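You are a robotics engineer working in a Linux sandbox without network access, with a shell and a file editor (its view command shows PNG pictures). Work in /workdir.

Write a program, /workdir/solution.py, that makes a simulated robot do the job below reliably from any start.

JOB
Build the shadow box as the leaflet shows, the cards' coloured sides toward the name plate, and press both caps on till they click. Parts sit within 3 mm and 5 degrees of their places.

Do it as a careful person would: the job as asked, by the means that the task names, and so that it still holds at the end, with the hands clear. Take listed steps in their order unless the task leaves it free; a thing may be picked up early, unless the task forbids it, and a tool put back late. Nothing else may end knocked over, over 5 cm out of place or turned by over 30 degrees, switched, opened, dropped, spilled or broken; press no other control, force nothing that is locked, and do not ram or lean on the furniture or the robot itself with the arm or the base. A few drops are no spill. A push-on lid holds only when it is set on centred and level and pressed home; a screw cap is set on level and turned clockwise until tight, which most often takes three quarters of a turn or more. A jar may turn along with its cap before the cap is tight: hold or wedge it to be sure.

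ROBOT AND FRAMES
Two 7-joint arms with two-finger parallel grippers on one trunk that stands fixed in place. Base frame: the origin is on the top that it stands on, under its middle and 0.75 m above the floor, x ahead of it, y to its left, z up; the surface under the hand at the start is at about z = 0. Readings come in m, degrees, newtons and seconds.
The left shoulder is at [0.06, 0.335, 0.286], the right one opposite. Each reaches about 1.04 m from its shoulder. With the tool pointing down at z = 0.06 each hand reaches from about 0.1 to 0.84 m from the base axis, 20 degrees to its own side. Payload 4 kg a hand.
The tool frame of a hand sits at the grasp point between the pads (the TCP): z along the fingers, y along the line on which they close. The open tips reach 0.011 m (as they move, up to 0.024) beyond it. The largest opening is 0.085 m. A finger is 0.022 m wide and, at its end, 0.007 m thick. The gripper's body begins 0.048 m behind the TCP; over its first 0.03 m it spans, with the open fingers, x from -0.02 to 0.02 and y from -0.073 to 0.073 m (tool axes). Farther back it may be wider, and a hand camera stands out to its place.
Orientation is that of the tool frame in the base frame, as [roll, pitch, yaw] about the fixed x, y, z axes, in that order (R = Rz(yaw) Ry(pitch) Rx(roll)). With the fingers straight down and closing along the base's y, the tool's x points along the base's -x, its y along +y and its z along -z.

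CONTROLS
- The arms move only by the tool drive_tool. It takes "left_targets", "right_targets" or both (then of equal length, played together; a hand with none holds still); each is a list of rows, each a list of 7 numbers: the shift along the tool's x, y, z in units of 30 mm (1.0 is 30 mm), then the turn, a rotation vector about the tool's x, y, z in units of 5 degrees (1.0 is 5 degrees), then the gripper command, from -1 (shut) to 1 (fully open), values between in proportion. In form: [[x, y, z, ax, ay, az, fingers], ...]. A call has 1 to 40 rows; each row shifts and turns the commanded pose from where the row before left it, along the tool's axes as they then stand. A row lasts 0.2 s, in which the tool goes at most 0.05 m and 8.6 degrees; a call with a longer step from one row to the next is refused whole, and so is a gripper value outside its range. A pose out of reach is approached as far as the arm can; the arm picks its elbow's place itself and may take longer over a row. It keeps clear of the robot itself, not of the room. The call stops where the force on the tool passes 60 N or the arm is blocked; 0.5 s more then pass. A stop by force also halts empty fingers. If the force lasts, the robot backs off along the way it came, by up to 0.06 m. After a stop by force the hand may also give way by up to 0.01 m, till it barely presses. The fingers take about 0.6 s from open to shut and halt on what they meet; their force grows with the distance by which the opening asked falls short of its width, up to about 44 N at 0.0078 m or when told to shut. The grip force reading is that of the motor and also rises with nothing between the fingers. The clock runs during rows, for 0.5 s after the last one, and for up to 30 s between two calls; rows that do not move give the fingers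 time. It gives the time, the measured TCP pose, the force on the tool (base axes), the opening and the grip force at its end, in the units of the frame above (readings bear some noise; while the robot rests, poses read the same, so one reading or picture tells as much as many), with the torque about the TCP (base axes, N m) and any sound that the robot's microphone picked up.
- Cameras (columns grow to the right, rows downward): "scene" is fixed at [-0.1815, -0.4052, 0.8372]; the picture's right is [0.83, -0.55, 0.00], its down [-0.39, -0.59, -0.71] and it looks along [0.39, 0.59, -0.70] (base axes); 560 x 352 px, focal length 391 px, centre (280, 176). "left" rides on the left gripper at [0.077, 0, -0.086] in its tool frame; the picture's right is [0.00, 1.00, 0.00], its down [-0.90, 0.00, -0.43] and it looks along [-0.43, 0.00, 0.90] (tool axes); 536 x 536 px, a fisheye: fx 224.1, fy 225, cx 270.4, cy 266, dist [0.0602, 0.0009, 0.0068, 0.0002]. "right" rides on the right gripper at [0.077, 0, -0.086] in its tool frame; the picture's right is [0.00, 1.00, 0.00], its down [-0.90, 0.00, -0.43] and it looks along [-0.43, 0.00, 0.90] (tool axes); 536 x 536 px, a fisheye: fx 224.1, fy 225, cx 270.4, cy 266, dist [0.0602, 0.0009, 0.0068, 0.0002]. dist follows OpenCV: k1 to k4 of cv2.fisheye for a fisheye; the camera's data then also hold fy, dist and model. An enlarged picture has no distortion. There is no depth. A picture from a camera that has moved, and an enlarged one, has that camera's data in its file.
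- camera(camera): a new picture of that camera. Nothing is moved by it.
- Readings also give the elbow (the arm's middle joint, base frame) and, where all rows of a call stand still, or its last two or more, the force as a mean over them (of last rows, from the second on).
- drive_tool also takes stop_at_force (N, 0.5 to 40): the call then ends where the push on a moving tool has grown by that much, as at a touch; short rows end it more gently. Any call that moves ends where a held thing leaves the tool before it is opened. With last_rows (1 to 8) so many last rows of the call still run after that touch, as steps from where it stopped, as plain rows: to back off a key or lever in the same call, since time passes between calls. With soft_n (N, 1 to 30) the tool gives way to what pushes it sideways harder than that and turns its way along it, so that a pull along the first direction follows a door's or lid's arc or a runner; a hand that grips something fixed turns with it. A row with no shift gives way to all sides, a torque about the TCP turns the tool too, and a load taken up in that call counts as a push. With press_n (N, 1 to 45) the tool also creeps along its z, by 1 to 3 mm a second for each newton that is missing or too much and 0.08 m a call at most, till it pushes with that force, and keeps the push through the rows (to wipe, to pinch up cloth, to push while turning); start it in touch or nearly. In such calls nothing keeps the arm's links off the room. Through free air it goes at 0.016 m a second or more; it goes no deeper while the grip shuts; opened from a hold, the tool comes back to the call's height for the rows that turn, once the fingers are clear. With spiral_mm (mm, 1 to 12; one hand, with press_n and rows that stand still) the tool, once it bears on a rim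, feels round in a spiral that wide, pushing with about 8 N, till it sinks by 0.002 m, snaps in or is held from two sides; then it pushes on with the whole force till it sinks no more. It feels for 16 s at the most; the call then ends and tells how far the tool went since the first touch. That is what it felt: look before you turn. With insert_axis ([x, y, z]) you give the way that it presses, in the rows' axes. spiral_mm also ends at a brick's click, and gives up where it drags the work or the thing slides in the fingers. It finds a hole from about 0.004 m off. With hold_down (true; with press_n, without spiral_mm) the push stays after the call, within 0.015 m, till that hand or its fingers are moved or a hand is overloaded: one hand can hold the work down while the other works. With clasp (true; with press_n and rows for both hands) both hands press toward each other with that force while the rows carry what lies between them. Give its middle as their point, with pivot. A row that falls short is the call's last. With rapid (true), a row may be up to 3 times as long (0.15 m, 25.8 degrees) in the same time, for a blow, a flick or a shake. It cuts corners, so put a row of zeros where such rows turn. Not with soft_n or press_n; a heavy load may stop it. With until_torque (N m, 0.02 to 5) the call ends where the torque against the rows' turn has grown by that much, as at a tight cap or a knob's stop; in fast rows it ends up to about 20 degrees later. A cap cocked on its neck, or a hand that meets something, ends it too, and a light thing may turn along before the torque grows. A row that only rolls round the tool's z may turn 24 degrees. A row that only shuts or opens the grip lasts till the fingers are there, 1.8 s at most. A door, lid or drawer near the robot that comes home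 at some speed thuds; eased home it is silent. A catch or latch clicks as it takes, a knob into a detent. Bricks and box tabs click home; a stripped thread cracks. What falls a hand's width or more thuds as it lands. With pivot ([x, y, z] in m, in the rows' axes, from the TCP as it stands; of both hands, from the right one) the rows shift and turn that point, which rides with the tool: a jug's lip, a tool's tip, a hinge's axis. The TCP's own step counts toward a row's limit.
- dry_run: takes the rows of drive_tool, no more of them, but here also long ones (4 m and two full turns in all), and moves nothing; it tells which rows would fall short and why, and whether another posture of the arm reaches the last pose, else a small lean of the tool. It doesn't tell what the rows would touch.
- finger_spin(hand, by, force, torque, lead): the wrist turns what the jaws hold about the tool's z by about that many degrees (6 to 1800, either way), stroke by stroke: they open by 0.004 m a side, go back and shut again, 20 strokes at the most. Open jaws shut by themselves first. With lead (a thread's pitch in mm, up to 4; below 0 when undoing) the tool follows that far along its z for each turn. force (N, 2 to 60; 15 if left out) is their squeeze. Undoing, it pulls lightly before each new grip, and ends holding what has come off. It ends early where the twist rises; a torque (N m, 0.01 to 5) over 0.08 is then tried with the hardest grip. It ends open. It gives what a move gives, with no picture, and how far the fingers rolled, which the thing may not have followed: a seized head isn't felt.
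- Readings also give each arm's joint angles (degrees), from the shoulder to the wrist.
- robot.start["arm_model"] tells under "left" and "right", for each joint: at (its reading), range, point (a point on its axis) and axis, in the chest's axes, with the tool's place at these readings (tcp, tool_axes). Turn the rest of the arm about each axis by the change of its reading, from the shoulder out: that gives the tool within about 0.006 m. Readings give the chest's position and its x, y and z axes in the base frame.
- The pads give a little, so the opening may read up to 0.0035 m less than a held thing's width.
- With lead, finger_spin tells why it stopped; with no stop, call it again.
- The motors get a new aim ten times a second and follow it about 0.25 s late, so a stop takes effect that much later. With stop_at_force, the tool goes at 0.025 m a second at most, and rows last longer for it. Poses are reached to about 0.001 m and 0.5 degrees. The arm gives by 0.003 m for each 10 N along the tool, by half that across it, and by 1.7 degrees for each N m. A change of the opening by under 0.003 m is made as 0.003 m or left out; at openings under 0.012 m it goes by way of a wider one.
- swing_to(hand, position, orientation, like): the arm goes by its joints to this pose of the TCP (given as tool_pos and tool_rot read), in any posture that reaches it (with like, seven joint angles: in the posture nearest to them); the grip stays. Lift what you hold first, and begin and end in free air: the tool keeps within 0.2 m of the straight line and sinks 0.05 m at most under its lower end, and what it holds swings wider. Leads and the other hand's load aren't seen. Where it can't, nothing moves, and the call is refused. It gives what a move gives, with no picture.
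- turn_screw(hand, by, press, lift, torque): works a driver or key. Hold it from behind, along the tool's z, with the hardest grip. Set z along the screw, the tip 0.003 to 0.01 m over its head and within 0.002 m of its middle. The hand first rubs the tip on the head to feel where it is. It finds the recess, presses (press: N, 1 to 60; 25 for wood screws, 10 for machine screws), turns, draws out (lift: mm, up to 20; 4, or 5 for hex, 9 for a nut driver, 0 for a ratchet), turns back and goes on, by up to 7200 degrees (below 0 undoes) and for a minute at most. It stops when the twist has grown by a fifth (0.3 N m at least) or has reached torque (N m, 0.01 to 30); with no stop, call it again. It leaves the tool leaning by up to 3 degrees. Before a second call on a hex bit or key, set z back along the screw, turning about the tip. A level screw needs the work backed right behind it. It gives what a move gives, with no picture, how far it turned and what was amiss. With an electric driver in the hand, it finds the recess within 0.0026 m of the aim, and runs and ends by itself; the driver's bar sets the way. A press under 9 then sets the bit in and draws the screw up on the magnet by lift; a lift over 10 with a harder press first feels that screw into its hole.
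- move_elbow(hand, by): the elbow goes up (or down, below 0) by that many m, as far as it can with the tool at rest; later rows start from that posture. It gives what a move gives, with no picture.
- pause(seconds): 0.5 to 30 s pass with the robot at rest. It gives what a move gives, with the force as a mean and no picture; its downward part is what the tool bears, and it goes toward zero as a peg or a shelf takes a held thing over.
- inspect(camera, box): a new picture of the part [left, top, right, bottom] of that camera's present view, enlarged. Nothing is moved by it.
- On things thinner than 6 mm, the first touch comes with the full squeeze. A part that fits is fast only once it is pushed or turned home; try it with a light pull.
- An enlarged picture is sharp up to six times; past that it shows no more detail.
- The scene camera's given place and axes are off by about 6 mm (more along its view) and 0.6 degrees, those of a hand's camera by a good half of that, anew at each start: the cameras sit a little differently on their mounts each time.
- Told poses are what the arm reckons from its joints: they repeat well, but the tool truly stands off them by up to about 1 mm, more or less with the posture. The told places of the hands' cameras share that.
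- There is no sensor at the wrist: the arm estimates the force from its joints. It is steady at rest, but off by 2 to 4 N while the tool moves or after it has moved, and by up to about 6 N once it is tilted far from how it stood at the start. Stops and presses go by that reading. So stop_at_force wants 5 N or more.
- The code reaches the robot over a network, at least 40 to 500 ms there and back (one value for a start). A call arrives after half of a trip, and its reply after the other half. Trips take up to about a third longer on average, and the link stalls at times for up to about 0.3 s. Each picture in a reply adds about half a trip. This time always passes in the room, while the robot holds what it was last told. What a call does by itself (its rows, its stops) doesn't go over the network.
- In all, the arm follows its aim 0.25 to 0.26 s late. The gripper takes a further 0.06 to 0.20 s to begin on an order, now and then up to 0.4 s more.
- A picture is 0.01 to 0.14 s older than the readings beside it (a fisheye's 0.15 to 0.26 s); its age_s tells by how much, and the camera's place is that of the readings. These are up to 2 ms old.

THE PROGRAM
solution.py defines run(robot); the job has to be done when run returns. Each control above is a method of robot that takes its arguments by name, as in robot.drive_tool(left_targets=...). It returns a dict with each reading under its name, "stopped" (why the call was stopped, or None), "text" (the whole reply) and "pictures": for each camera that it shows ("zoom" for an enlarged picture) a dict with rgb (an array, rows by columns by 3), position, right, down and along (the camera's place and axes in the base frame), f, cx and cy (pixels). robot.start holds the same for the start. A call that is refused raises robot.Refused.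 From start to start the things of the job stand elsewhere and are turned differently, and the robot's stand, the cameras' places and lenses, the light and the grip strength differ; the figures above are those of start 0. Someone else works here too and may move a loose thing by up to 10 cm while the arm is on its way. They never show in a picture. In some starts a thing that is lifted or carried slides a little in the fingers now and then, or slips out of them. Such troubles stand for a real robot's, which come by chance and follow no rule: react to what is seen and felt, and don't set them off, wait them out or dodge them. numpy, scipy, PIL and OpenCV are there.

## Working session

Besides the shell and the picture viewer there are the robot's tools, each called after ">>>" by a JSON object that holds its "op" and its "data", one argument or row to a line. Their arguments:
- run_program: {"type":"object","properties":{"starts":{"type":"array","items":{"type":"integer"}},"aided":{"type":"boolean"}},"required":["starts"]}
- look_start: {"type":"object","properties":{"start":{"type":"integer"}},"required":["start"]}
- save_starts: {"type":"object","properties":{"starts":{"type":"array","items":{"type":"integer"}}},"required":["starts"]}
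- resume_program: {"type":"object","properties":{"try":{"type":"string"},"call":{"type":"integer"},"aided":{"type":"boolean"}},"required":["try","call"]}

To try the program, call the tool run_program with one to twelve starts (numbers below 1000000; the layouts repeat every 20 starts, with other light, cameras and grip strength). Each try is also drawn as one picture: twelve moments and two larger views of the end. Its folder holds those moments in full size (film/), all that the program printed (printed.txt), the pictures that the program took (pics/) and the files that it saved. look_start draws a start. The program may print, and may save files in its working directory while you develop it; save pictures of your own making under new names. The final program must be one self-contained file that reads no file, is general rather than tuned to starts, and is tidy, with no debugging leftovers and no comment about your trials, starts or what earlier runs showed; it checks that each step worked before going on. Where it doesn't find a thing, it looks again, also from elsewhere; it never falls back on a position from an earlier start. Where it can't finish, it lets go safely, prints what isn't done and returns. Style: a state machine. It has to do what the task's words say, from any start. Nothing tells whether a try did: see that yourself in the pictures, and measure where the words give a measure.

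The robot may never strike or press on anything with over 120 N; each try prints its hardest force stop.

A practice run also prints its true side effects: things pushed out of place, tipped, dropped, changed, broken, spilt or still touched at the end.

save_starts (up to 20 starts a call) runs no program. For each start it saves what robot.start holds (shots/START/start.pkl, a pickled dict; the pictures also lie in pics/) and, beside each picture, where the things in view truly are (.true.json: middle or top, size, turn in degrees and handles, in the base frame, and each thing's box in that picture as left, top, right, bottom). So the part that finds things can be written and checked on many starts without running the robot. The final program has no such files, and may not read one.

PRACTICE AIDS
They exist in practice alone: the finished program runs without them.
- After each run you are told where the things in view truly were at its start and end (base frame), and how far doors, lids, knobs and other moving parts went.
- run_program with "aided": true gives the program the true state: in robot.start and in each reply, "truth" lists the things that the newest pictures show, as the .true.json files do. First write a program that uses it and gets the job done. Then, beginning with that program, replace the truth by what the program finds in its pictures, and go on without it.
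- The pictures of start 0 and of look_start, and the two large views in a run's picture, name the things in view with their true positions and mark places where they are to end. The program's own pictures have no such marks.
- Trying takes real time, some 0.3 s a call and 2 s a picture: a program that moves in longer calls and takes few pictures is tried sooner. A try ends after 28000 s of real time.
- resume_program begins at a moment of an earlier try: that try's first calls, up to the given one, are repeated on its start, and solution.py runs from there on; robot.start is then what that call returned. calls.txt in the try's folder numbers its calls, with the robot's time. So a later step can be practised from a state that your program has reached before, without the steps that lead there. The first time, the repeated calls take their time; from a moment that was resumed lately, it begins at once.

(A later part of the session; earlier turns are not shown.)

```bash
cd /workdir && cat src/30_* src/40_*
```

```text
# ------------------------------------------------------------------ fitting outlines to pictures

# Colour steps across an edge, as weights on red, green, blue and the least of the three.
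DARKER = np.array([-1.0, -1.0, -1.0, 0.0]) / 3
BLUER = np.array([0.0, 0.0, 1.0, 0.0])
LESS_WARM = np.array([-0.7, -0.3, 1.0, 0.0])
LESS_WHITE = np.array([0.0, 0.0, 0.0, -1.0])
ANY_STEP = np.zeros(4)


def edge(start, end, outward, step, spacing=3 * MM, trim=1 * MM):
    """Points on a straight edge, as rows of place, tangent, outward direction and the colour step outward."""
    start, end = np.array(start, float), np.array(end, float)
    length = np.linalg.norm(end - start)
    count = max(2, int((length - 2 * trim) / spacing) + 1)
    places = start + np.outer(np.linspace(trim, length - trim, count), unit(end - start))
    return np.hstack([places, np.tile(np.r_[unit(end - start), outward, step], (count, 1))])


def ring(centre, radius, step, count=20):
    """Points on a level circle, in the form that `edge` gives."""
    angle = np.arange(count) * 2 * np.pi / count
    outward = np.column_stack([np.cos(angle), np.sin(angle), 0 * angle])
    return np.hstack([centre + radius * outward, np.cross(Z, outward), outward, np.tile(step, (count, 1))])


def box_outline(low, high, eye, step, spacing, trim=1 * MM):
    """The silhouette of a box, in the form that `edge` gives."""
    bounds, axes, edges = np.array([low, high], float), np.eye(3), []
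    for along, (i, j) in itertools.product(range(3), itertools.product((0, 1), repeat=2)):
        a, b = (along + 1) % 3, (along + 2) % 3
        normals = (2 * i - 1) * axes[a], (2 * j - 1) * axes[b]
        start = bounds[0, along] * axes[along] + bounds[i, a] * axes[a] + bounds[j, b] * axes[b]
        facing = [normal @ (eye - start) > 0 for normal in normals]
        length = bounds[1, along] - bounds[0, along]
        if facing[0] != facing[1]:
            edges.append(edge(start, start + length * axes[along], normals[facing.index(False)], step,
                              min(spacing, length / 40), min(trim, length / 4)))
    return np.vstack(edges)


def find_edges(view, T, edges, reach, least=2.5):
    """Searches across each edge point, up to `reach` metres. Gives the pixels found, the normals and a mask."""
    places = apply(T, edges[:, :3])
    pixels = view.project(places)
    tangent = unit(view.project(places + 0.2 * MM * edges[:, 3:6] @ T[:3, :3].T) - pixels)
    normal = tangent[:, ::-1] * [1, -1]
    outward = view.project(places + 0.2 * MM * edges[:, 6:9] @ T[:3, :3].T) - pixels
    normal *= np.where(np.sum(normal * outward, -1) < 0, -1, 1)[:, None]
    span = np.clip(reach * view.focal[0] / np.linalg.norm(places - view.eye, axis=1), 1.5, 40)
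    steps = np.arange(-np.ceil(span.max()) - 4, np.ceil(span.max()) + 4.1, 0.5)
    line = pixels[:, None] + steps[:, None] * normal[:, None]
    profile = np.mean([view.sample(line + side * tangent[:, None]) for side in (-1.5, 0, 1.5)], 0)
    slope = 2 * ndimage.gaussian_filter1d(profile, 1.8, axis=1, order=1)
    signed = np.any(edges[:, 9:] != 0, axis=1)[:, None]
    strength = np.where(signed, np.einsum("nsc,nc->ns", slope, edges[:, 9:]), np.sqrt(np.mean(slope ** 2, -1)))
    left, middle, right = strength[:, :-2], strength[:, 1:-1], strength[:, 2:]
    offset = steps[1:-1] / span[:, None]
    merit = np.where((middle >= left) & (middle > right) & (np.abs(offset) <= 1), middle * (1 - 0.5 * offset ** 2), 0)
    rows, best = np.arange(len(edges)), merit.argmax(1)
    a, b, c = left[rows, best], middle[rows, best], right[rows, best]
    across = steps[best + 1] + 0.25 * np.clip((a - c) / np.minimum(a - 2 * b + c, -1e-6), -1, 1)
    found = pixels + across[:, None] * normal
    return found, normal, (merit[rows, best] > least) & view.inside(found, 3)


def fit_outline(views, outline, start, slack, reaches, hidden=None, least=2.5):
    """Moves a thing from `start` till its outline lies on the pictures' edges.

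    outline(eye) gives the edges seen from a place in the thing's axes. slack is the expected error of start along
    and about its own axes, 0 where it is known. hidden(view, points) marks points that can't be seen.
    Gives the pose and the share of its visible outline that was found where it belongs.
    """
    slack = np.array(slack, float)
    free = np.flatnonzero(slack)
    change, share = np.zeros(6), 0.0
    for reach in reaches:
        T, matches, expected = start @ twist(change), [], 0
        for view in views:
            edges = outline(apply(inv(T), view.eye))
            places = apply(T, edges[:, :3])
            seen = view.shows(places)
            if hidden is not None:
                seen &= ~hidden(view, places)
            if seen.any():
                found, normal, good = find_edges(view, T, edges[seen], reach, least)
                scale = np.linalg.norm(places[seen] - view.eye, axis=1) / view.focal[0]
                matches.append((view, edges[seen][good, :3], found[good], normal[good], scale[good]))
                expected += seen.sum()
        if sum(len(match[1]) for match in matches) < 8:
            return T, 0.0

        def misses(v):
            moved = start @ twist(v)
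            return np.concatenate([np.sum((view.project(apply(moved, places)) - found) * normal, -1) * scale
                                   for view, places, found, normal, scale in matches])

        pixel = np.concatenate([match[4] for match in matches])
        tolerance = np.maximum(reach / 4, 0.4 * pixel)
        for _ in range(5):
            miss = misses(change)
            jacobian = np.column_stack([(misses(change + 1e-5 * np.eye(6)[i]) - miss) / 1e-5 for i in free])
            weight = 1 / (1 + (miss / tolerance) ** 2) / (3 * tolerance) ** 2
            normal_matrix = jacobian.T @ (jacobian * weight[:, None]) + np.diag(slack[free] ** -2)
            change[free] -= np.linalg.solve(normal_matrix, jacobian.T @ (weight * miss) + change[free] / slack[free] ** 2)
        share = np.sum(np.abs(misses(change)) < 2 * tolerance) / expected
    return start @ twist(change), share


# ------------------------------------------------------------------ the frame
# Its axes: x across the walls, y from the name plate to the back, the origin on the table between the pins.

WALL_TOP, FLOOR, PIN_TOP = 126.5 * MM, 15.4 * MM, 142.5 * MM
WALL_OUT, WALL_END, APRON = 98 * MM, 72 * MM, 94.1 * MM
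RIB_IN, RIB_OUT, RIB_HALF, RIB_END = 74.6 * MM, 80.8 * MM, 6.42 * MM, 70.85 * MM
SLOT_PITCH, PIN_X = 19 * MM, 89.5 * MM
RIB_SPANS = [(max(y - RIB_HALF, -RIB_END), min(y + RIB_HALF, RIB_END)) for y in (np.arange(8) - 3.5) * SLOT_PITCH]
RIB_SPANS[0], RIB_SPANS[-1] = (-RIB_END, RIB_SPANS[0][1]), (RIB_SPANS[-1][0], RIB_END)
FRAME_BOX = box_corners((-0.106, -0.082, 0.11), (0.106, 0.082, 0.14))
FRAME_LAYERS = [
    (WALL_TOP, "dark", 0.35, [(-0.096, -0.084, -0.07, 0.07), (0.084, 0.096, -0.07, 0.07)]),
    (WALL_TOP, "wood", 0.45, [(x - 0.003, x + 0.003, *span) for x in (-0.0777, 0.0777) for span in RIB_SPANS]),
    (WALL_TOP, "wood", -0.3, [(x - 0.003, x + 0.003, y - 0.002, y + 0.002)
                              for x in (-0.079, 0.079) for y in (np.arange(7) - 3) * SLOT_PITCH]),
    (FLOOR, "wood", 0.2, [(-0.042, 0.042, -0.09, -0.073)])]


def frame_outline(eye):
    edges = []
    for side in (-1, 1):
        x = side * X
        if side * eye[0] < WALL_OUT:
            edges += [edge((side * WALL_OUT, end * 0.02, WALL_TOP), (side * WALL_OUT, end * 0.07, WALL_TOP), x, ANY_STEP, 5 * MM)
                      for end in (-1, 1)]
        edges += [edge((side * 0.083, end * WALL_END, WALL_TOP), (side * 0.097, end * WALL_END, WALL_TOP), end * Y, ANY_STEP)
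                  for end in (-1, 1) if end * eye[1] < WALL_END]
        inner, outer = side * RIB_IN, side * RIB_OUT
        for near, far in RIB_SPANS:
            edges += [edge((outer, near, WALL_TOP), (outer, far, WALL_TOP), x, DARKER, 4 * MM, 2 * MM),
                      edge((inner, near, WALL_TOP), (inner, far, WALL_TOP), -x, DARKER, 8 * MM, 3 * MM),
                      edge((inner, near, WALL_TOP), (outer, near, WALL_TOP), -Y, DARKER, trim=2 * MM),
                      edge((inner, far, WALL_TOP), (outer, far, WALL_TOP), Y, DARKER, trim=2 * MM)]
        edges.append(ring(np.array([side * PIN_X, 0, PIN_TOP]), 2 * MM, DARKER, 8))
    return np.vstack(edges)


def slot_pose(index):
    """Where the middle of a card's top edge belongs; slot 0 is at the back."""
    return shift(y=(3 - index) * SLOT_PITCH, z=FLOOR + CARD_HEIGHT)


# ------------------------------------------------------------------ the cards
# A card's axes: x along its top edge, y toward its white back, the origin in the middle of the top edge.

CARD_HALF, CARD_HEIGHT, CARD_THICKNESS = 80 * MM, 110 * MM, 3 * MM
STAND_PITCH, STAND_FLOOR = 36 * MM, 8 * MM
STAND_TOP = STAND_FLOOR + CARD_HEIGHT
STAND_BOX = box_corners((-0.1, -0.135, STAND_TOP), (0.1, 0.135, STAND_TOP))
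CARD_CORNERS = np.array([(x, 0, z) for x in (-CARD_HALF, CARD_HALF) for z in (-CARD_HEIGHT, 0)])
# The leaflet's order, from the back slot to the name plate: each colour's hue and its least and greatest saturation.
CARD_COLOURS = {"blue": (207, 0.25, 0.6), "pink": (346, 0.12, 0.36), "orange": (24, 0.48, 0.9), "red": (358, 0.38, 0.85),
                "purple": (278, 0.27, 0.8), "teal": (179, 0.14, 0.9), "gold": (48, 0.16, 0.8)}
CARD_NAMES = list(CARD_COLOURS)
BACK = CARD_THICKNESS / 2


def white_from(name):
    """Where the white layer begins: the sky is printed on white card, the others are of two layers."""
    return -BACK if name == "blue" else 0.0


def stand_layers(slots):
    """The looks of the stand with cards in the given slots, which count from -3 to 3."""
    return [(STAND_TOP, "line", 0.7, [(-0.078, 0.078, k * STAND_PITCH - 0.002, k * STAND_PITCH + 0.002) for k in slots]),
            (STAND_FLOOR, "vivid", 0.3, [(-0.088, 0.088, -0.123, 0.123)])]


def white_strip(start, end, front, spacing=4 * MM):
    """Both borders of the white layer along an edge of a card."""
    return np.vstack([edge(start + y * Y, end + y * Y, side * Y, LESS_WHITE, spacing, 3 * MM) for y, side in ((front, -1), (BACK, 1))])


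def strip_end(corner, outward, front, step):
    return edge(corner + front * Y, corner + BACK * Y, outward, step, 0.15 * MM, 0.5 * MM)


def fit_top_edge(view, guess, front, sideways, lengthways):
    """Finds a card's top edge near `guess`, at the same height and slope. Gives its pose and the share that fits."""
    step, middle = 0.25 * MM, (front + BACK) / 2
    eye = apply(inv(guess), view.eye)
    ends = [end for end in (-1, 1) if end * eye[0] < CARD_HALF - lengthways]
    xs = np.arange(-CARD_HALF - lengthways - 3 * MM, CARD_HALF + lengthways + 3 * MM, 2 * step)
    ys = np.arange(-sideways - 9 * MM, sideways + 9 * MM, step)
    points = apply(guess, np.dstack([*np.meshgrid(xs, ys, indexing="ij"), np.zeros((len(xs), len(ys)))]))
    seen = view.shows(points) & (np.isin(np.sign(xs), ends) | (np.abs(xs) < CARD_HALF - lengthways))[:, None]
    white = ndimage.uniform_filter1d(view.sample(view.project(points), view.image[..., 3]), 5, axis=1)
    flank = int((BACK - middle + 0.8 * MM) / step)
    ridge = np.clip(white - np.maximum(np.roll(white, flank, 1), np.roll(white, -flank, 1)), -10, 60) * seen
    rows, tried = np.arange(len(xs))[:, None], []
    for slope in np.arange(-3, 3.1, 0.2) * DEG:
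        columns = np.clip(np.arange(len(ys)) + np.round(slope * xs / step).astype(int)[:, None], 0, len(ys) - 1)
        strength = np.where(np.abs(ys - middle) <= sideways, ridge[rows, columns].sum(0), -np.inf)
        tried.append((strength.max(), slope, strength.argmax(), columns))
    _, slope, best, columns = max(tried, key=lambda trial: trial[0])
    line, line_seen = ridge[rows[:, 0], columns[:, best]], seen[rows[:, 0], columns[:, best]]
    if line_seen.sum() < 40:
        return guess, 0.0
    line = np.minimum(line, np.median(line[line_seen])) - 0.5 * np.median(line[line_seen]) * line_seen
    slides = np.arange(-lengthways, lengthways + step, step)
    slide = slides[np.argmax([line[np.abs(xs - s) < CARD_HALF].sum() - 1000 * abs(s) for s in slides])]
    start = guess @ shift(y=ys[best] - middle) @ turn(Z, slope) @ shift(x=slide)
    outline = np.vstack([white_strip(-CARD_HALF * X, CARD_HALF * X, front)] +
                        [strip_end(end * CARD_HALF * X, end * X, front, LESS_WHITE) for end in ends])
    return fit_outline([view], lambda _: outline, start, [2 * MM, MM, 0, 0, 0, DEG], np.array([1.2, 0.7, 0.5]) * MM)


def colour_miss(colour, hue, least, most):
    """How unlike a hue within a range of saturations a colour is; about 1 for a fair match."""
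    red, green, blue = colour / colour.max()
    tint = complex(red - (green + blue) / 2, 0.866 * (green - blue)) * np.exp(-1j * hue * DEG)
    tint *= np.ptp([red, green, blue]) / max(abs(tint), 1e-6)
    return min(abs(tint - np.clip(tint.real, least, most)) / (0.02 + 0.1 * abs(tint)), 5.0)


def card_miss(view, T, name):
    """How unlike the named card, with its coloured side toward -y, the card at T looks. 0 to 1 is a fair match."""
    def colour(y, z):
        points = apply(T, [(x, y, z) for x in np.linspace(-0.07, 0.07, 40)])
        seen = view.shows(points)
        return np.median(view.colours(points[seen] if seen.any() else points), 0) + 1

    eye, white, grey = apply(inv(T), view.eye), colour(BACK / 2, 0), (207, 0, 0.08)
    layer = colour_miss(colour(-0.55 * BACK, 0) / white, *(CARD_COLOURS[name] if white_from(name) == 0 else grey))
    face = colour(np.copysign(BACK, eye[1]), -6 * MM) / white
    face = colour_miss(face, *CARD_COLOURS[name]) if eye[1] < 0 else min(5.0, max(0.0, np.ptp(face) / face.max() - 0.24) / 0.06)
    weight = ramp(abs(eye[1]) / eye[2], 0.1, 0.25)
    return (layer + weight * face) / (1 + weight)


def read_slot(views, place):
    """For a place on the stand: how unlike each of the leaflet's cards its card is, and the card's pose if it is that one."""
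    misses, poses = np.full(len(CARD_NAMES), np.inf), [None] * len(CARD_NAMES)
    for guess, front in itertools.product((place, place @ turn(Z, np.pi)), (0.0, -BACK)):
        fits = [fit_top_edge(view, guess, front, 8 * MM, 8 * MM) for view in views]
        for index, name in enumerate(CARD_NAMES):
            if white_from(name) == front:
                miss = np.mean([card_miss(view, T, name) + 6 * ramp(share, 0.5, 0) for view, (T, share) in zip(views, fits)])
                if miss < misses[index]:
                    misses[index], poses[index] = miss, max(fits, key=lambda fit: fit[1])[0]
    return misses, poses


def held_card_box(held):
    """The points, in the tool's axes, that a picture for `fit_held_card` has to show."""
    end = np.sign(held[0, 0])
    return np.vstack([apply(held, (end * (CARD_HALF + 0.025), 0, -CARD_HEIGHT)), (0.014, 0, finger_reach(0))])


def card_outline(eye, front):
    """A card seen nearly edge-on from beyond one end: its silhouette, the line between its layers and its top corner."""
    half, corner = BACK + 0.05 * MM, np.copysign(CARD_HALF, eye[0]) * X
    edges = [box_outline((-CARD_HALF, -half, -CARD_HEIGHT), (CARD_HALF, half, 0), eye, ANY_STEP, 2 * MM)]
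    edges[0][edges[0][:, 1] > 0, 9:] = DARKER
    if front == 0:
        edges.append(edge(corner, -corner, -Y, LESS_WHITE, 2 * MM))
    if abs(eye[0]) > CARD_HALF:
        edges.append(edge(corner - BACK * Y, corner + BACK * Y, unit(corner), ANY_STEP, 0.1 * MM, 0.4 * MM))
        if front == 0:
            edges.append(edge(corner, corner - CARD_HEIGHT * Z, -Y, LESS_WHITE, 3 * MM))
    return np.vstack(edges)


def pinched(held):
    """The pose in the tool's axes that a card takes when the fingers shut on it."""
    normal = np.sign(held[1, 1]) * Y
    along = unit(held[:3, 0] * [1, 0, 1])
    return pose(np.column_stack([along, normal, np.cross(along, normal)]), held[:3, 3] * [1, 0, 1])


def fit_held_card(view, guess, name):
    """The pose of a card in the fingers, seen edge-on over the frame's dark floor, and the share of its outline that fits."""
    eye = apply(inv(guess), view.eye)
    end = np.sign(eye[0])
    corner, tips = np.array([end * CARD_HALF, 0, -CARD_HEIGHT]), apply(inv(guess) @ view.tool, (0, 0, 0.017))
    slides = np.arange(-45, 40, 0.15) * MM
    points = apply(guess, corner + end * slides[:, None, None] * X + np.linspace(0, BACK, 7)[:, None] * Y)
    white = np.log(view.sample(view.project(points), view.image[..., 3]).mean(1) + 5)
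    drop = -ndimage.gaussian_filter1d(white, 2, order=1) * view.shows(points[:, 0])
    drop *= drop == ndimage.maximum_filter1d(drop, 15)
    swings = [shift(*tips) @ turn(Y, angle) @ shift(*-tips) for angle in np.arange(-25, 25, 0.1) * DEG]
    fits = []
    # Where the card ends in the picture, it may have come by sliding along or by swinging about the fingertips.
    for slide in slides[np.argsort(-drop)[:3]]:
        across = np.cross(Y, corner + end * slide * X - eye)
        swing = min(swings, key=lambda S: abs((apply(S, corner) - eye) @ across))
        for slip, side in itertools.product((swing, shift(x=end * slide)), (-0.4 * MM, 0.4 * MM)):
            fits.append(fit_outline([view], lambda e: card_outline(e, white_from(name)), guess @ slip @ shift(y=side),
                                    [4 * MM, MM, 2 * MM, 0.4 * DEG, 3 * DEG, 0.4 * DEG], np.array([0.9, 0.7, 0.7, 0.5, 0.3]) * MM))
    return max(fits, key=lambda fit: fit[1])


def lock_frame(view, guess, spins=(0,)):
    """The frame's pose with all six freedoms, from a guess that may be a rib's width off; None where no frame fits."""
    def fit(T):
        return fit_outline([view], frame_outline, T, [8 * MM] * 3 + [0.6 * DEG] * 2 + [3 * DEG], np.array([5, 3, 1.5, 0.8, 0.5]) * MM)

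    fits = [fit(guess)]
    if fits[0][1] < 0.88:
        x, y = guess[:2, 3]
        yaws = yaw_of(guess) + np.add.outer(spins, np.arange(-12, 13, 2) * DEG).ravel()
        fits += [fit(T) for _, T in search(view, FRAME_LAYERS, yaws, (x - 0.16, x + 0.16, y - 0.16, y + 0.16), 3, 2 * MM)]
    T, share = max(fits, key=lambda fitted: fitted[1])
    return T if share > 0.55 else None


def solve_mount(told, frame, tools, sightings):
    """The camera's pose on the tool and the frame's pose that agree best with the frame's poses as the camera saw them."""
    top = shift(z=WALL_TOP)

    def unpack(v):
        return told @ twist(v[:6]), frame @ flat(v[6], v[7], 0, v[8])

    def misses(v):
        camera, placed = unpack(v)
        seen = [untwist(inv(placed @ top) @ tool @ camera @ sighting @ top) / np.repeat([0.5 * MM, 0.1 * DEG], 3)
                for tool, sighting in zip(tools, sightings)]
        return np.concatenate(seen + [v[:6] / np.repeat([4 * MM, 0.4 * DEG], 3)])

    return unpack(least_squares(misses, np.zeros(9), x_scale=MM).x)
```

```bash
cd /workdir && cat src/45_* src/50_*
```

```text
# ------------------------------------------------------------------ the roof
# Its axes: x along the handle, the origin in the middle of the plate's underside.

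ROOF_HALF, ROOF_THICKNESS, HOLE_RADIUS = np.array([98, 72]) * MM, 4 * MM, 4 * MM
HANDLE_HALF, HANDLE_TOP = np.array([34.2, 7.3]) * MM, 24 * MM
ROOF_REST = 16 * MM
ROOF_CORNERS = box_corners((*-ROOF_HALF, 0), (*ROOF_HALF, ROOF_THICKNESS))
ROOF_LAYERS = [(ROOF_REST + HANDLE_TOP, "wood", 0.5, [(-0.032, 0.032, -0.006, 0.006)]),
               (ROOF_REST, "pale", 0.5, [(-0.09, 0.09, 0.025, 0.065), (-0.09, 0.09, -0.065, -0.025),
                                         (-0.09, -0.05, -0.03, 0.03), (0.05, 0.09, -0.03, 0.03)]),
               (ROOF_REST + HANDLE_TOP, "wood", -0.3, [(-0.045, 0.045, 0.012, 0.02), (-0.045, 0.045, -0.02, -0.012),
                                                       (-0.05, -0.041, -0.02, 0.02), (0.041, 0.05, -0.02, 0.02)])]


def handle_outline(eye):
    return box_outline((*-HANDLE_HALF, ROOF_THICKNESS), (*HANDLE_HALF, HANDLE_TOP), eye, LESS_WARM, 2 * MM)


def roof_outline(eye):
    plate = box_outline((*-ROOF_HALF, 0), (*ROOF_HALF, ROOF_THICKNESS), eye, ANY_STEP, 4 * MM)
    plate = plate[np.abs(plate[:, 5]) < 0.5]
    handle = handle_outline(eye)
    return np.vstack([plate, handle[::3]] + [ring(np.array([x, 0, ROOF_THICKNESS]), HOLE_RADIUS, ANY_STEP, 12) for x in (-PIN_X, PIN_X)])


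def lock_roof(view, guess):
    """The roof's pose from a level guess; it may lie aslant, one edge on the table. None where no roof fits."""
    x, y = guess[:2, 3]
    yaws = yaw_of(guess) + np.arange(-20, 21, 2) * DEG
    level = raised(search(view, ROOF_LAYERS, yaws, (x - 0.14, x + 0.14, y - 0.14, y + 0.14), cell=1.5 * MM)[0][1], ROOF_REST)
    handle = shift(z=HANDLE_TOP)
    fits = [fit_outline([view], roof_outline, level @ handle @ turn(axis, 8 * DEG) @ inv(handle), [8 * MM] * 3 + [5 * DEG] * 3,
                        np.array([8, 6, 4, 2.5, 1.5, 1, 0.7]) * MM, least=1.5) for axis in (0 * X, X, -X, Y, -Y)]
    T, share = max(fits, key=lambda fit: fit[1])
    return T if share > 0.6 else None


# ------------------------------------------------------------------ the caps
# A cap's axes: z from its open end to its crown, the origin in the middle of the open end.

CAP_RADIUS, CAP_SHOULDER, CAP_HEIGHT, CAP_CROWN = 9 * MM, 15.5 * MM, 20 * MM, 5 * MM
CAP_CORNERS = box_corners((-CAP_RADIUS, -CAP_RADIUS, 0), (CAP_RADIUS, CAP_RADIUS, CAP_HEIGHT))
CAP_LAYERS = [(14 * MM, "gold", 1.0, [(-0.008, 0.008, -0.008, 0.008)]),
              (14 * MM, "gold", -0.7, [(-0.02, 0.02, 0.016, 0.02), (-0.02, 0.02, -0.02, -0.016),
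                                       (0.016, 0.02, -0.02, 0.02), (-0.02, -0.016, -0.02, 0.02)])]
BOARD_TOP = 8 * MM


def cap_outline(eye):
    """The cap's silhouette and the rim of its crown."""
    profile = [(0, 0), (CAP_RADIUS, 0), (CAP_RADIUS, CAP_SHOULDER), (CAP_CROWN, CAP_HEIGHT), (0, CAP_HEIGHT)]
    outward = ring(0 * Z, 1, ANY_STEP, 40)[:, 6:9]
    normals = [unit(outward * (z1 - z0) + Z * (r0 - r1)) for (r0, z0), (r1, z1) in zip(profile, profile[1:])]
    facing = [np.sum(normal * (eye - outward * r - Z * z), 1) > 0 for normal, (r, z) in zip(normals, profile)]
    edges = []
    for i in (1, 2, 3):
        rim = ring(profile[i][1] * Z, profile[i][0], BLUER, 40)
        rim[:, 6:9] = np.where(facing[i][:, None], normals[i - 1], normals[i])
        edges.append(rim[facing[i - 1] != facing[i]])
    edges.append(ring(CAP_HEIGHT * Z, CAP_CROWN, ANY_STEP, 40)[facing[2] & facing[3]])
    if np.hypot(*eye[:2]) > 2 * CAP_RADIUS:
        for side in (-1, 1):
            angle = np.arctan2(eye[1], eye[0]) + side * np.arccos(CAP_RADIUS / np.hypot(*eye[:2]))
            out = np.array([np.cos(angle), np.sin(angle), 0])
            edges.append(edge(CAP_RADIUS * out, CAP_RADIUS * out + CAP_SHOULDER * Z, out, BLUER, 1.5 * MM))
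    return np.vstack(edges)


def fit_cap(view, guess, reaches, tilt=4 * DEG):
    return fit_outline([view], cap_outline, guess, [4 * MM] * 3 + [tilt, tilt, 0], np.array(reaches) * MM, least=2.0)


def lock_cap(view, spot):
    """The pose of the cap near a spot, standing or lying, on the table or on the board. None where no cap fits."""
    x, y = spot[:2]
    middle = search(view, CAP_LAYERS, [0], (x - 0.05, x + 0.05, y - 0.05, y + 0.05), cell=MM)[0][1][:3, 3] + CAP_LAYERS[0][0] * Z
    fits = []
    for ground in (0, BOARD_TOP):
        centre = shift(*view.on_level(view.project(middle), ground + CAP_RADIUS))
        lying = [turn(Z, heading) @ turn(Y, np.pi / 2) for heading in np.arange(0, 360, 30) * DEG]
        fits += [fit_cap(view, centre @ R @ shift(z=-CAP_RADIUS), (3, 2, 1.2, 0.7, 0.5), 12 * DEG) for R in lying]
        fits += [fit_cap(view, centre @ shift(z=-CAP_RADIUS), (first, 2, 1.2, 0.7, 0.5)) for first in (2, 4)]
    T, share = max(fits, key=lambda fit: fit[1])
    return T if share > 0.6 else None


# ------------------------------------------------------------------ the arms

class Kinematics:
    """The arm as a ball joint, an elbow and a ball joint: good enough to choose postures and grips."""

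    SWIVELS = np.radians(np.arange(-75, 76, 15))

    def __init__(self, model, chest):
        back, points, axes = np.eye(4), [], []
        for angle, point, axis in zip(np.radians(model["at"]), model["point"], model["axis"]):
            point, axis = apply(back, point), back[:3, :3] @ axis
            points.append(point)
            axes.append(axis)
            back = shift(*point) @ turn(unit(axis), -angle) @ shift(*-point) @ back
        tool = back @ pose(np.transpose(model["tool_axes"]), model["tcp"])
        self.signs = np.array([np.sign(axis[1 if i % 2 else 2]) for i, axis in enumerate(axes)])
        self.upright = tool[:3, :3]
        self.shoulder = chest + [points[0][0], points[0][1], points[1][2]]
        self.upper, self.fore, self.hand = np.diff([points[1][2], points[3][2], points[5][2], tool[2, 3]])
        self.limits = np.radians(model["range"])

    def wrist(self, T):
        return T[:3, 3] - self.hand * T[:3, 2]

    def postures(self, T):
        """Joint angles and elbow places that reach T with the elbow up, one for each swivel."""
        line = self.wrist(T) - self.shoulder
        span = np.linalg.norm(line)
        if not abs(self.upper - self.fore) < span < self.upper + self.fore:
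            return np.zeros((0, 7)), np.zeros((0, 3))
        line = line / span
        along = (self.upper ** 2 - self.fore ** 2 + span ** 2) / (2 * span)
        up = unit(Z - line * line[2])
        out = np.outer(np.cos(self.SWIVELS), up) + np.outer(np.sin(self.SWIVELS), np.cross(line, up))
        upper = along * line + np.sqrt(self.upper ** 2 - along ** 2) * out
        fore = unit(line * span - upper)
        hinge = unit(np.cross(upper, fore))
        shoulder = np.stack([np.cross(hinge, unit(upper)), hinge, unit(upper)], -1)
        forearm = np.stack([np.cross(hinge, fore), hinge, fore], -1)
        bend = np.arccos(np.sum(unit(upper) * fore, -1))
        first = self.euler(shoulder, lambda a: np.abs(a[:, 2]))
        last = self.euler(forearm.transpose(0, 2, 1) @ T[:3, :3] @ self.upright.T, lambda a: np.abs(a[:, 0]))
        return np.column_stack([first, bend, last]) * self.signs, self.shoulder + upper

    @staticmethod
    def euler(R, strain):
        """Of the two z-y-z angle sets of each rotation, the one of less strain."""
        a = np.column_stack([np.arctan2(R[:, 1, 2], R[:, 0, 2]), np.arccos(np.clip(R[:, 2, 2], -1, 1)),
                             np.arctan2(R[:, 2, 1], -R[:, 2, 0])])
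        b = wrap(a * [1, -1, 1] + [np.pi, 0, np.pi])
        return np.where((strain(a) <= strain(b))[:, None], a, b)

    def base_balls(self):
        return np.array([[*self.shoulder[:2], z, 0.05] for z in np.linspace(0.03, self.shoulder[2] + 0.03, 7)])

    def arm_balls(self, T, elbows):
        """Balls (x, y, z, radius) that cover the arm from the upper arm on, one set for each elbow place."""
        elbows, wrist = elbows[:, None], self.wrist(T)
        centres = np.concatenate([self.shoulder + (elbows - self.shoulder) * np.linspace(0.2, 1, 6)[:, None],
                                  elbows + (wrist - elbows) * np.linspace(0.2, 1, 5)[:, None]], 1)
        return np.concatenate([centres, np.full(centres.shape[:2] + (1,), 0.048)], -1)


HAND_BALLS = np.array([[0, 0, -0.25, 0.045], [0, 0, -0.19, 0.045], [0, 0, -0.13, 0.045], [0.05, 0, -0.16, 0.04],
                       [0, 0.035, -0.075, 0.035], [0, -0.035, -0.075, 0.035], [0.077, 0, -0.088, 0.025], [0, 0, -0.02, 0.022]])
MAST_BALLS = np.array([[0, 0, z, 0.06 if z < 0.15 else 0.035] for z in np.arange(0.03, 0.9, 0.05)])


def hand_balls(T, load=()):
    """Balls that cover the hand and the points (in the tool's axes) of what it carries."""
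    balls = np.vstack([HAND_BALLS] + [[*point, 0.005] for point in load])
    return np.c_[apply(T, balls[:, :3]), balls[:, 3]]


def clearance(balls, others):
    """The least distance between the surfaces of two sets of balls."""
    distance = np.linalg.norm(balls[..., :, None, :3] - others[:, :3], axis=-1)
    return (distance - balls[..., :, None, 3] - others[:, 3]).min((-1, -2))
```

```bash
cd /workdir && cat src/55_*
```

```text
class Trouble(Exception):
    """A step didn't work; the state machine decides what to try next."""


class Hand:
    """One arm with its gripper and its camera."""

    FULL_OPENING = 0.085
    HIGH = 0.34

    def __init__(self, robot, side, readings, room):
        self.robot, self.side, self.readings, self.room = robot, side, readings, room
        self.kinematics = Kinematics(robot.start["arm_model"][side], np.array(robot.start["chest position"]))
        self.lens = View(robot.start["pictures"][side])
        self.camera = self.told_camera = inv(self.tool) @ self.lens.pose
        self.calibrated = False
        self.aim = self.tool
        self.opening = self.FULL_OPENING
        self.other = None

    # Readings

    def reading(self, name):
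        return np.array(self.readings[f"{self.side}_{name}"])

    @property
    def tool(self):
        rotation = Rotation.from_euler("xyz", self.reading("tool_rot"), degrees=True).as_matrix()
        return pose(rotation, self.reading("tool_pos"))

    @property
    def gap(self):
        return float(self.reading("finger_gap"))

    # Planning

    def obstacles(self, other_too):
        """What this arm has to keep clear of: the mast, the other arm's base and, if asked, the rest of that arm."""
        other = self.other
        balls = [MAST_BALLS, other.kinematics.base_balls()]
        if other_too:
            balls += [hand_balls(other.tool), other.kinematics.arm_balls(other.tool, other.reading("elbow")[None])[0]]
        return np.vstack(balls)

    def strains(self, T, obstacles, load):
        """The postures that reach T and how awkward each one is (infinite where it won't do)."""
        arm = self.kinematics
        joints, elbows = arm.postures(T)
        balls = hand_balls(T, load)
        if len(joints) == 0 or not self.room.allows(balls):
            return np.zeros((len(arm.SWIVELS), 7)), np.full(len(arm.SWIVELS), np.inf)
        spare = np.minimum(joints - arm.limits[:, 0], arm.limits[:, 1] - joints) / DEG
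        spare[:, 3] = np.minimum(2 * spare[:, 3], joints[:, 3] / DEG - 20)
        room = np.minimum(clearance(arm.arm_balls(T, elbows), obstacles) - 0.015,
                          clearance(balls, np.vstack([obstacles, arm.base_balls()])))
        strain = (arm.SWIVELS ** 2 + np.sum(np.maximum(1 - spare / 25, 0) ** 2, 1) + np.maximum(1 - room / 0.05, 0) ** 2)
        return joints, np.where((spare.min(1) > 4) & (room > 0.008), strain, np.inf)

    def strain(self, poses, obstacles, load=()):
        """How awkward it is to pass through the poses without a change of posture, and the joints to begin with."""
        total, first, last = 0, None, None
        for T in poses:
            joints, strain = self.strains(T, obstacles, load)
            if last is not None:
                strain = np.where(np.abs(joints[:, 6] - last[:, 6]) < np.pi / 2, strain, np.inf)
            total = np.maximum(total, strain)
            if np.isinf(total).all():
                return np.inf, None
            first, last = joints if first is None else first, joints
        return total.min(), first[total.argmin()]

    def in_reach(self, poses):
        rows = [self.row(a, b) for a, b in zip([self.aim] + list(poses), poses)]
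        return "short" not in self.robot.dry_run(**{self.side + "_targets": rows})["text"]

    def gate(self, T):
        """A high pose near T, well within reach, at which a swing may begin or end."""
        T = at_height(T, max(T[2, 3], self.HIGH))
        x, y, z = self.kinematics.wrist(T) - self.kinematics.shoulder
        out = np.hypot(x, y)
        wanted = np.clip(out, 0.2, np.sqrt(max(0.66 ** 2 - z ** 2, 0.05)))
        return shift(x * (wanted / out - 1), y * (wanted / out - 1)) @ T

    def vantages(self, target, distance, sight=-Z, spread=25 * DEG, other_too=True):
        """Tool poses from which the camera sees `target` from about that far along about `sight`, the best first."""
        obstacles, line = self.obstacles(other_too), np.array([-np.sin(12 * DEG), 0, np.cos(12 * DEG)])
        found = []
        for heading in np.arange(0, 360, 20) * DEG:
            for pitch in np.arange(-60, 61, 12) * DEG:
                T = turn(Z, heading) @ turn(Y, pitch) @ FINGERS_DOWN
                off = np.arccos(np.clip(T[:3, :3] @ line @ unit(sight), -1, 1))
                if off <= spread:
                    T[:3, 3] = target - T[:3, :3] @ (self.camera[:3, 3] + distance * line)
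                    strain = self.strain([T], obstacles)[0] if T[2, 3] > self.room.PARTS_TOP + 0.03 else np.inf
                    if np.isfinite(strain):
                        found.append((strain + 3 * off ** 2 + 0.3 * pitch ** 2 + 0.15 * apart(self.aim, T)[1], len(found), T))
        return [T for _, _, T in sorted(found)]

    # Moving

    def row(self, start, goal):
        v = untwist(inv(start) @ goal)
        return [float(n) for n in (*v[:3] / 0.03, *v[3:] / (5 * DEG), 2 * self.opening / self.FULL_OPENING - 1)]

    def drive(self, poses, **options):
        """Plays one row for each pose. Gives the reason of a stop, or None."""
        for first in range(0, len(poses), 40):
            part = poses[first:first + 40]
            rows = [self.row(a, b) for a, b in zip([self.aim] + part, part)]
            reply = self.robot.drive_tool(**{self.side + "_targets": rows}, **options)
            self.readings.update(reply)
            self.aim = part[-1]
            distance, angle = apart(self.aim, self.tool)
            if reply["stopped"] or distance > 15 * MM or angle > 4 * DEG:
                self.aim = self.tool
                return reply["stopped"] or "fell short"
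        return None

    def move(self, *goals, speed=0.2, rest=1, **options):
        """Goes through the poses in straight lines. Gives the reason of a stop, or None."""
        poses = []
        for start, goal in zip((self.aim,) + goals, goals):
            poses += between(start, goal, 0.2 * speed, 8 * DEG)
        return self.drive(poses + [goals[-1]] * rest, **options)

    def go(self, *goals, **options):
        stop = self.move(*goals, **options)
        if stop:
            raise Trouble(f"the {self.side} hand was stopped: {stop}")

    def settle(self, goal, points):
        """Goes to a pose and corrects it till the points (in the tool's axes) read as being in their places."""
        for _ in range(4):
            self.go(goal @ inv(self.tool) @ self.aim, speed=0.08)
            if np.abs(apply(goal, points) - apply(self.tool, points))[:, :2].max() < 0.5 * MM:
                break

    def set_opening(self, opening):
        self.opening = opening
        self.drive([self.aim] * 4)

    def rise(self):
        """Takes the hand up, clear of everything on the table."""
        if self.aim[2, 3] < self.HIGH - 0.01:
            self.move(at_height(self.aim, max(self.aim[2, 3], self.room.PARTS_TOP + 0.04)), self.gate(self.aim), rest=0)

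    def travel(self, goal, like=None):
        """Takes the empty hand to a pose in free air, with the arm in an easy posture."""
        obstacles = self.obstacles(True)
        if like is None and apart(self.aim, goal)[0] < 0.2 and min(self.aim[2, 3], goal[2, 3]) > self.room.PARTS_TOP + 0.03:
            way = between(self.aim, goal, 0.05, 30 * DEG)
            if self.strain([self.aim] + way, obstacles)[0] < 1 and self.in_reach(way):
                return self.go(goal)
        self.rise()
        gate = self.gate(goal)
        way = [at_height(goal, max(goal[2, 3], self.room.PARTS_TOP + 0.04)), goal]
        joints = self.strain([gate] + way, obstacles)[1]
        joints = like if joints is None else joints
        if joints is None:
            raise Trouble(f"the {self.side} hand has no way to its goal")
        angles = Rotation.from_matrix(gate[:3, :3]).as_euler("xyz", degrees=True)
        try:
            reply = self.robot.swing_to(hand=self.side, position=gate[:3, 3].tolist(), orientation=angles.tolist(),
                                        like=np.degrees(joints).tolist())
        except self.robot.Refused as refusal:
            raise Trouble(f"the {self.side} arm can't swing there: {refusal}")
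        self.readings.update(reply)
        self.aim = gate if apart(gate, self.tool)[0] < 3 * MM else self.tool
        if apart(self.aim, goal)[0] > MM:
            if not self.in_reach(way):
                raise Trouble(f"the {self.side} hand can't reach its goal")
            self.go(*way)

    def visit(self, poses):
        """Travels to the first of the poses that the arm can get to."""
        for goal in poses[:4]:
            try:
                return self.travel(goal)
            except Trouble:
                continue
        raise Trouble(f"the {self.side} hand finds no place to look from")

    @property
    def parking_place(self):
        x, y, _ = self.kinematics.shoulder
        return np.array([x + 0.2, 2 * y, self.HIGH + 0.02])

    @property
    def parked(self):
        return np.linalg.norm(self.aim[:3, 3] - self.parking_place) < 0.02

    def park(self):
        """Takes the hand out to its own side, away from the other arm's work."""
        if not self.parked:
            places = [flat(*self.parking_place, yaw) @ FINGERS_DOWN for yaw in np.arange(4) * np.pi / 2]
            obstacles = self.obstacles(False)
            self.visit(sorted(places, key=lambda T: self.strain([T], obstacles)[0] + 0.1 * apart(self.aim, T)[1]))

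    # Looking

    def look(self, points=None):
        """A new picture: the whole view, or an enlarged one that holds the points."""
        if points is None:
            picture = self.robot.camera(camera=self.side)["pictures"][self.side]
        else:
            picture = self.robot.inspect(camera=self.side, box=self.box_around(points))["pictures"]["zoom"]
        return View(picture, self.tool @ self.camera, self.tool, self.gap)

    def box_around(self, points):
        """The box in the fisheye picture whose enlargement just holds the points."""
        local = apply(inv(self.tool @ self.camera), points)
        plane = np.clip(local[:, :2] / np.maximum(local[:, 2:], 1e-3), -1.6, 1.6)
        middle, half = (plane.min(0) + plane.max(0)) / 2, max(np.ptp(plane, axis=0).max() / 2, 0.2)
        wanted = np.r_[middle - half, middle + half]
        window = wanted.copy()
        for _ in range(12):
            box = np.clip(self.lens.pixels(np.c_[window.reshape(2, 2), [1, 1]]).ravel(), 0, self.lens.size[0])
            rays = self.lens.directions([(u, v) for u in np.linspace(box[0], box[2], 5) for v in np.linspace(box[1], box[3], 5)])
            shown = rays[:, :2] / np.maximum(rays[:, 2:], 0.2)
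            window += 0.4 * (wanted - np.r_[shown.min(0), shown.max(0)])
        return [int(round(n)) for n in box]


class Room:
    """The space that the hands may use. The leaflet's easel rises beyond the parts, so they keep high out there."""

    PARTS_TOP = 0.145
    EASEL_TOP = 0.27

    def __init__(self):
        self.parts_end = 0.42

    def allows(self, balls):
        beyond = balls[:, 0] + 0.8 * balls[:, 3] - self.parts_end
        floor = np.clip(1.45 * beyond, 0, self.EASEL_TOP)
        return bool(np.all((balls[:, 2] - balls[:, 3] > floor) & (beyond < 0.3)))
```

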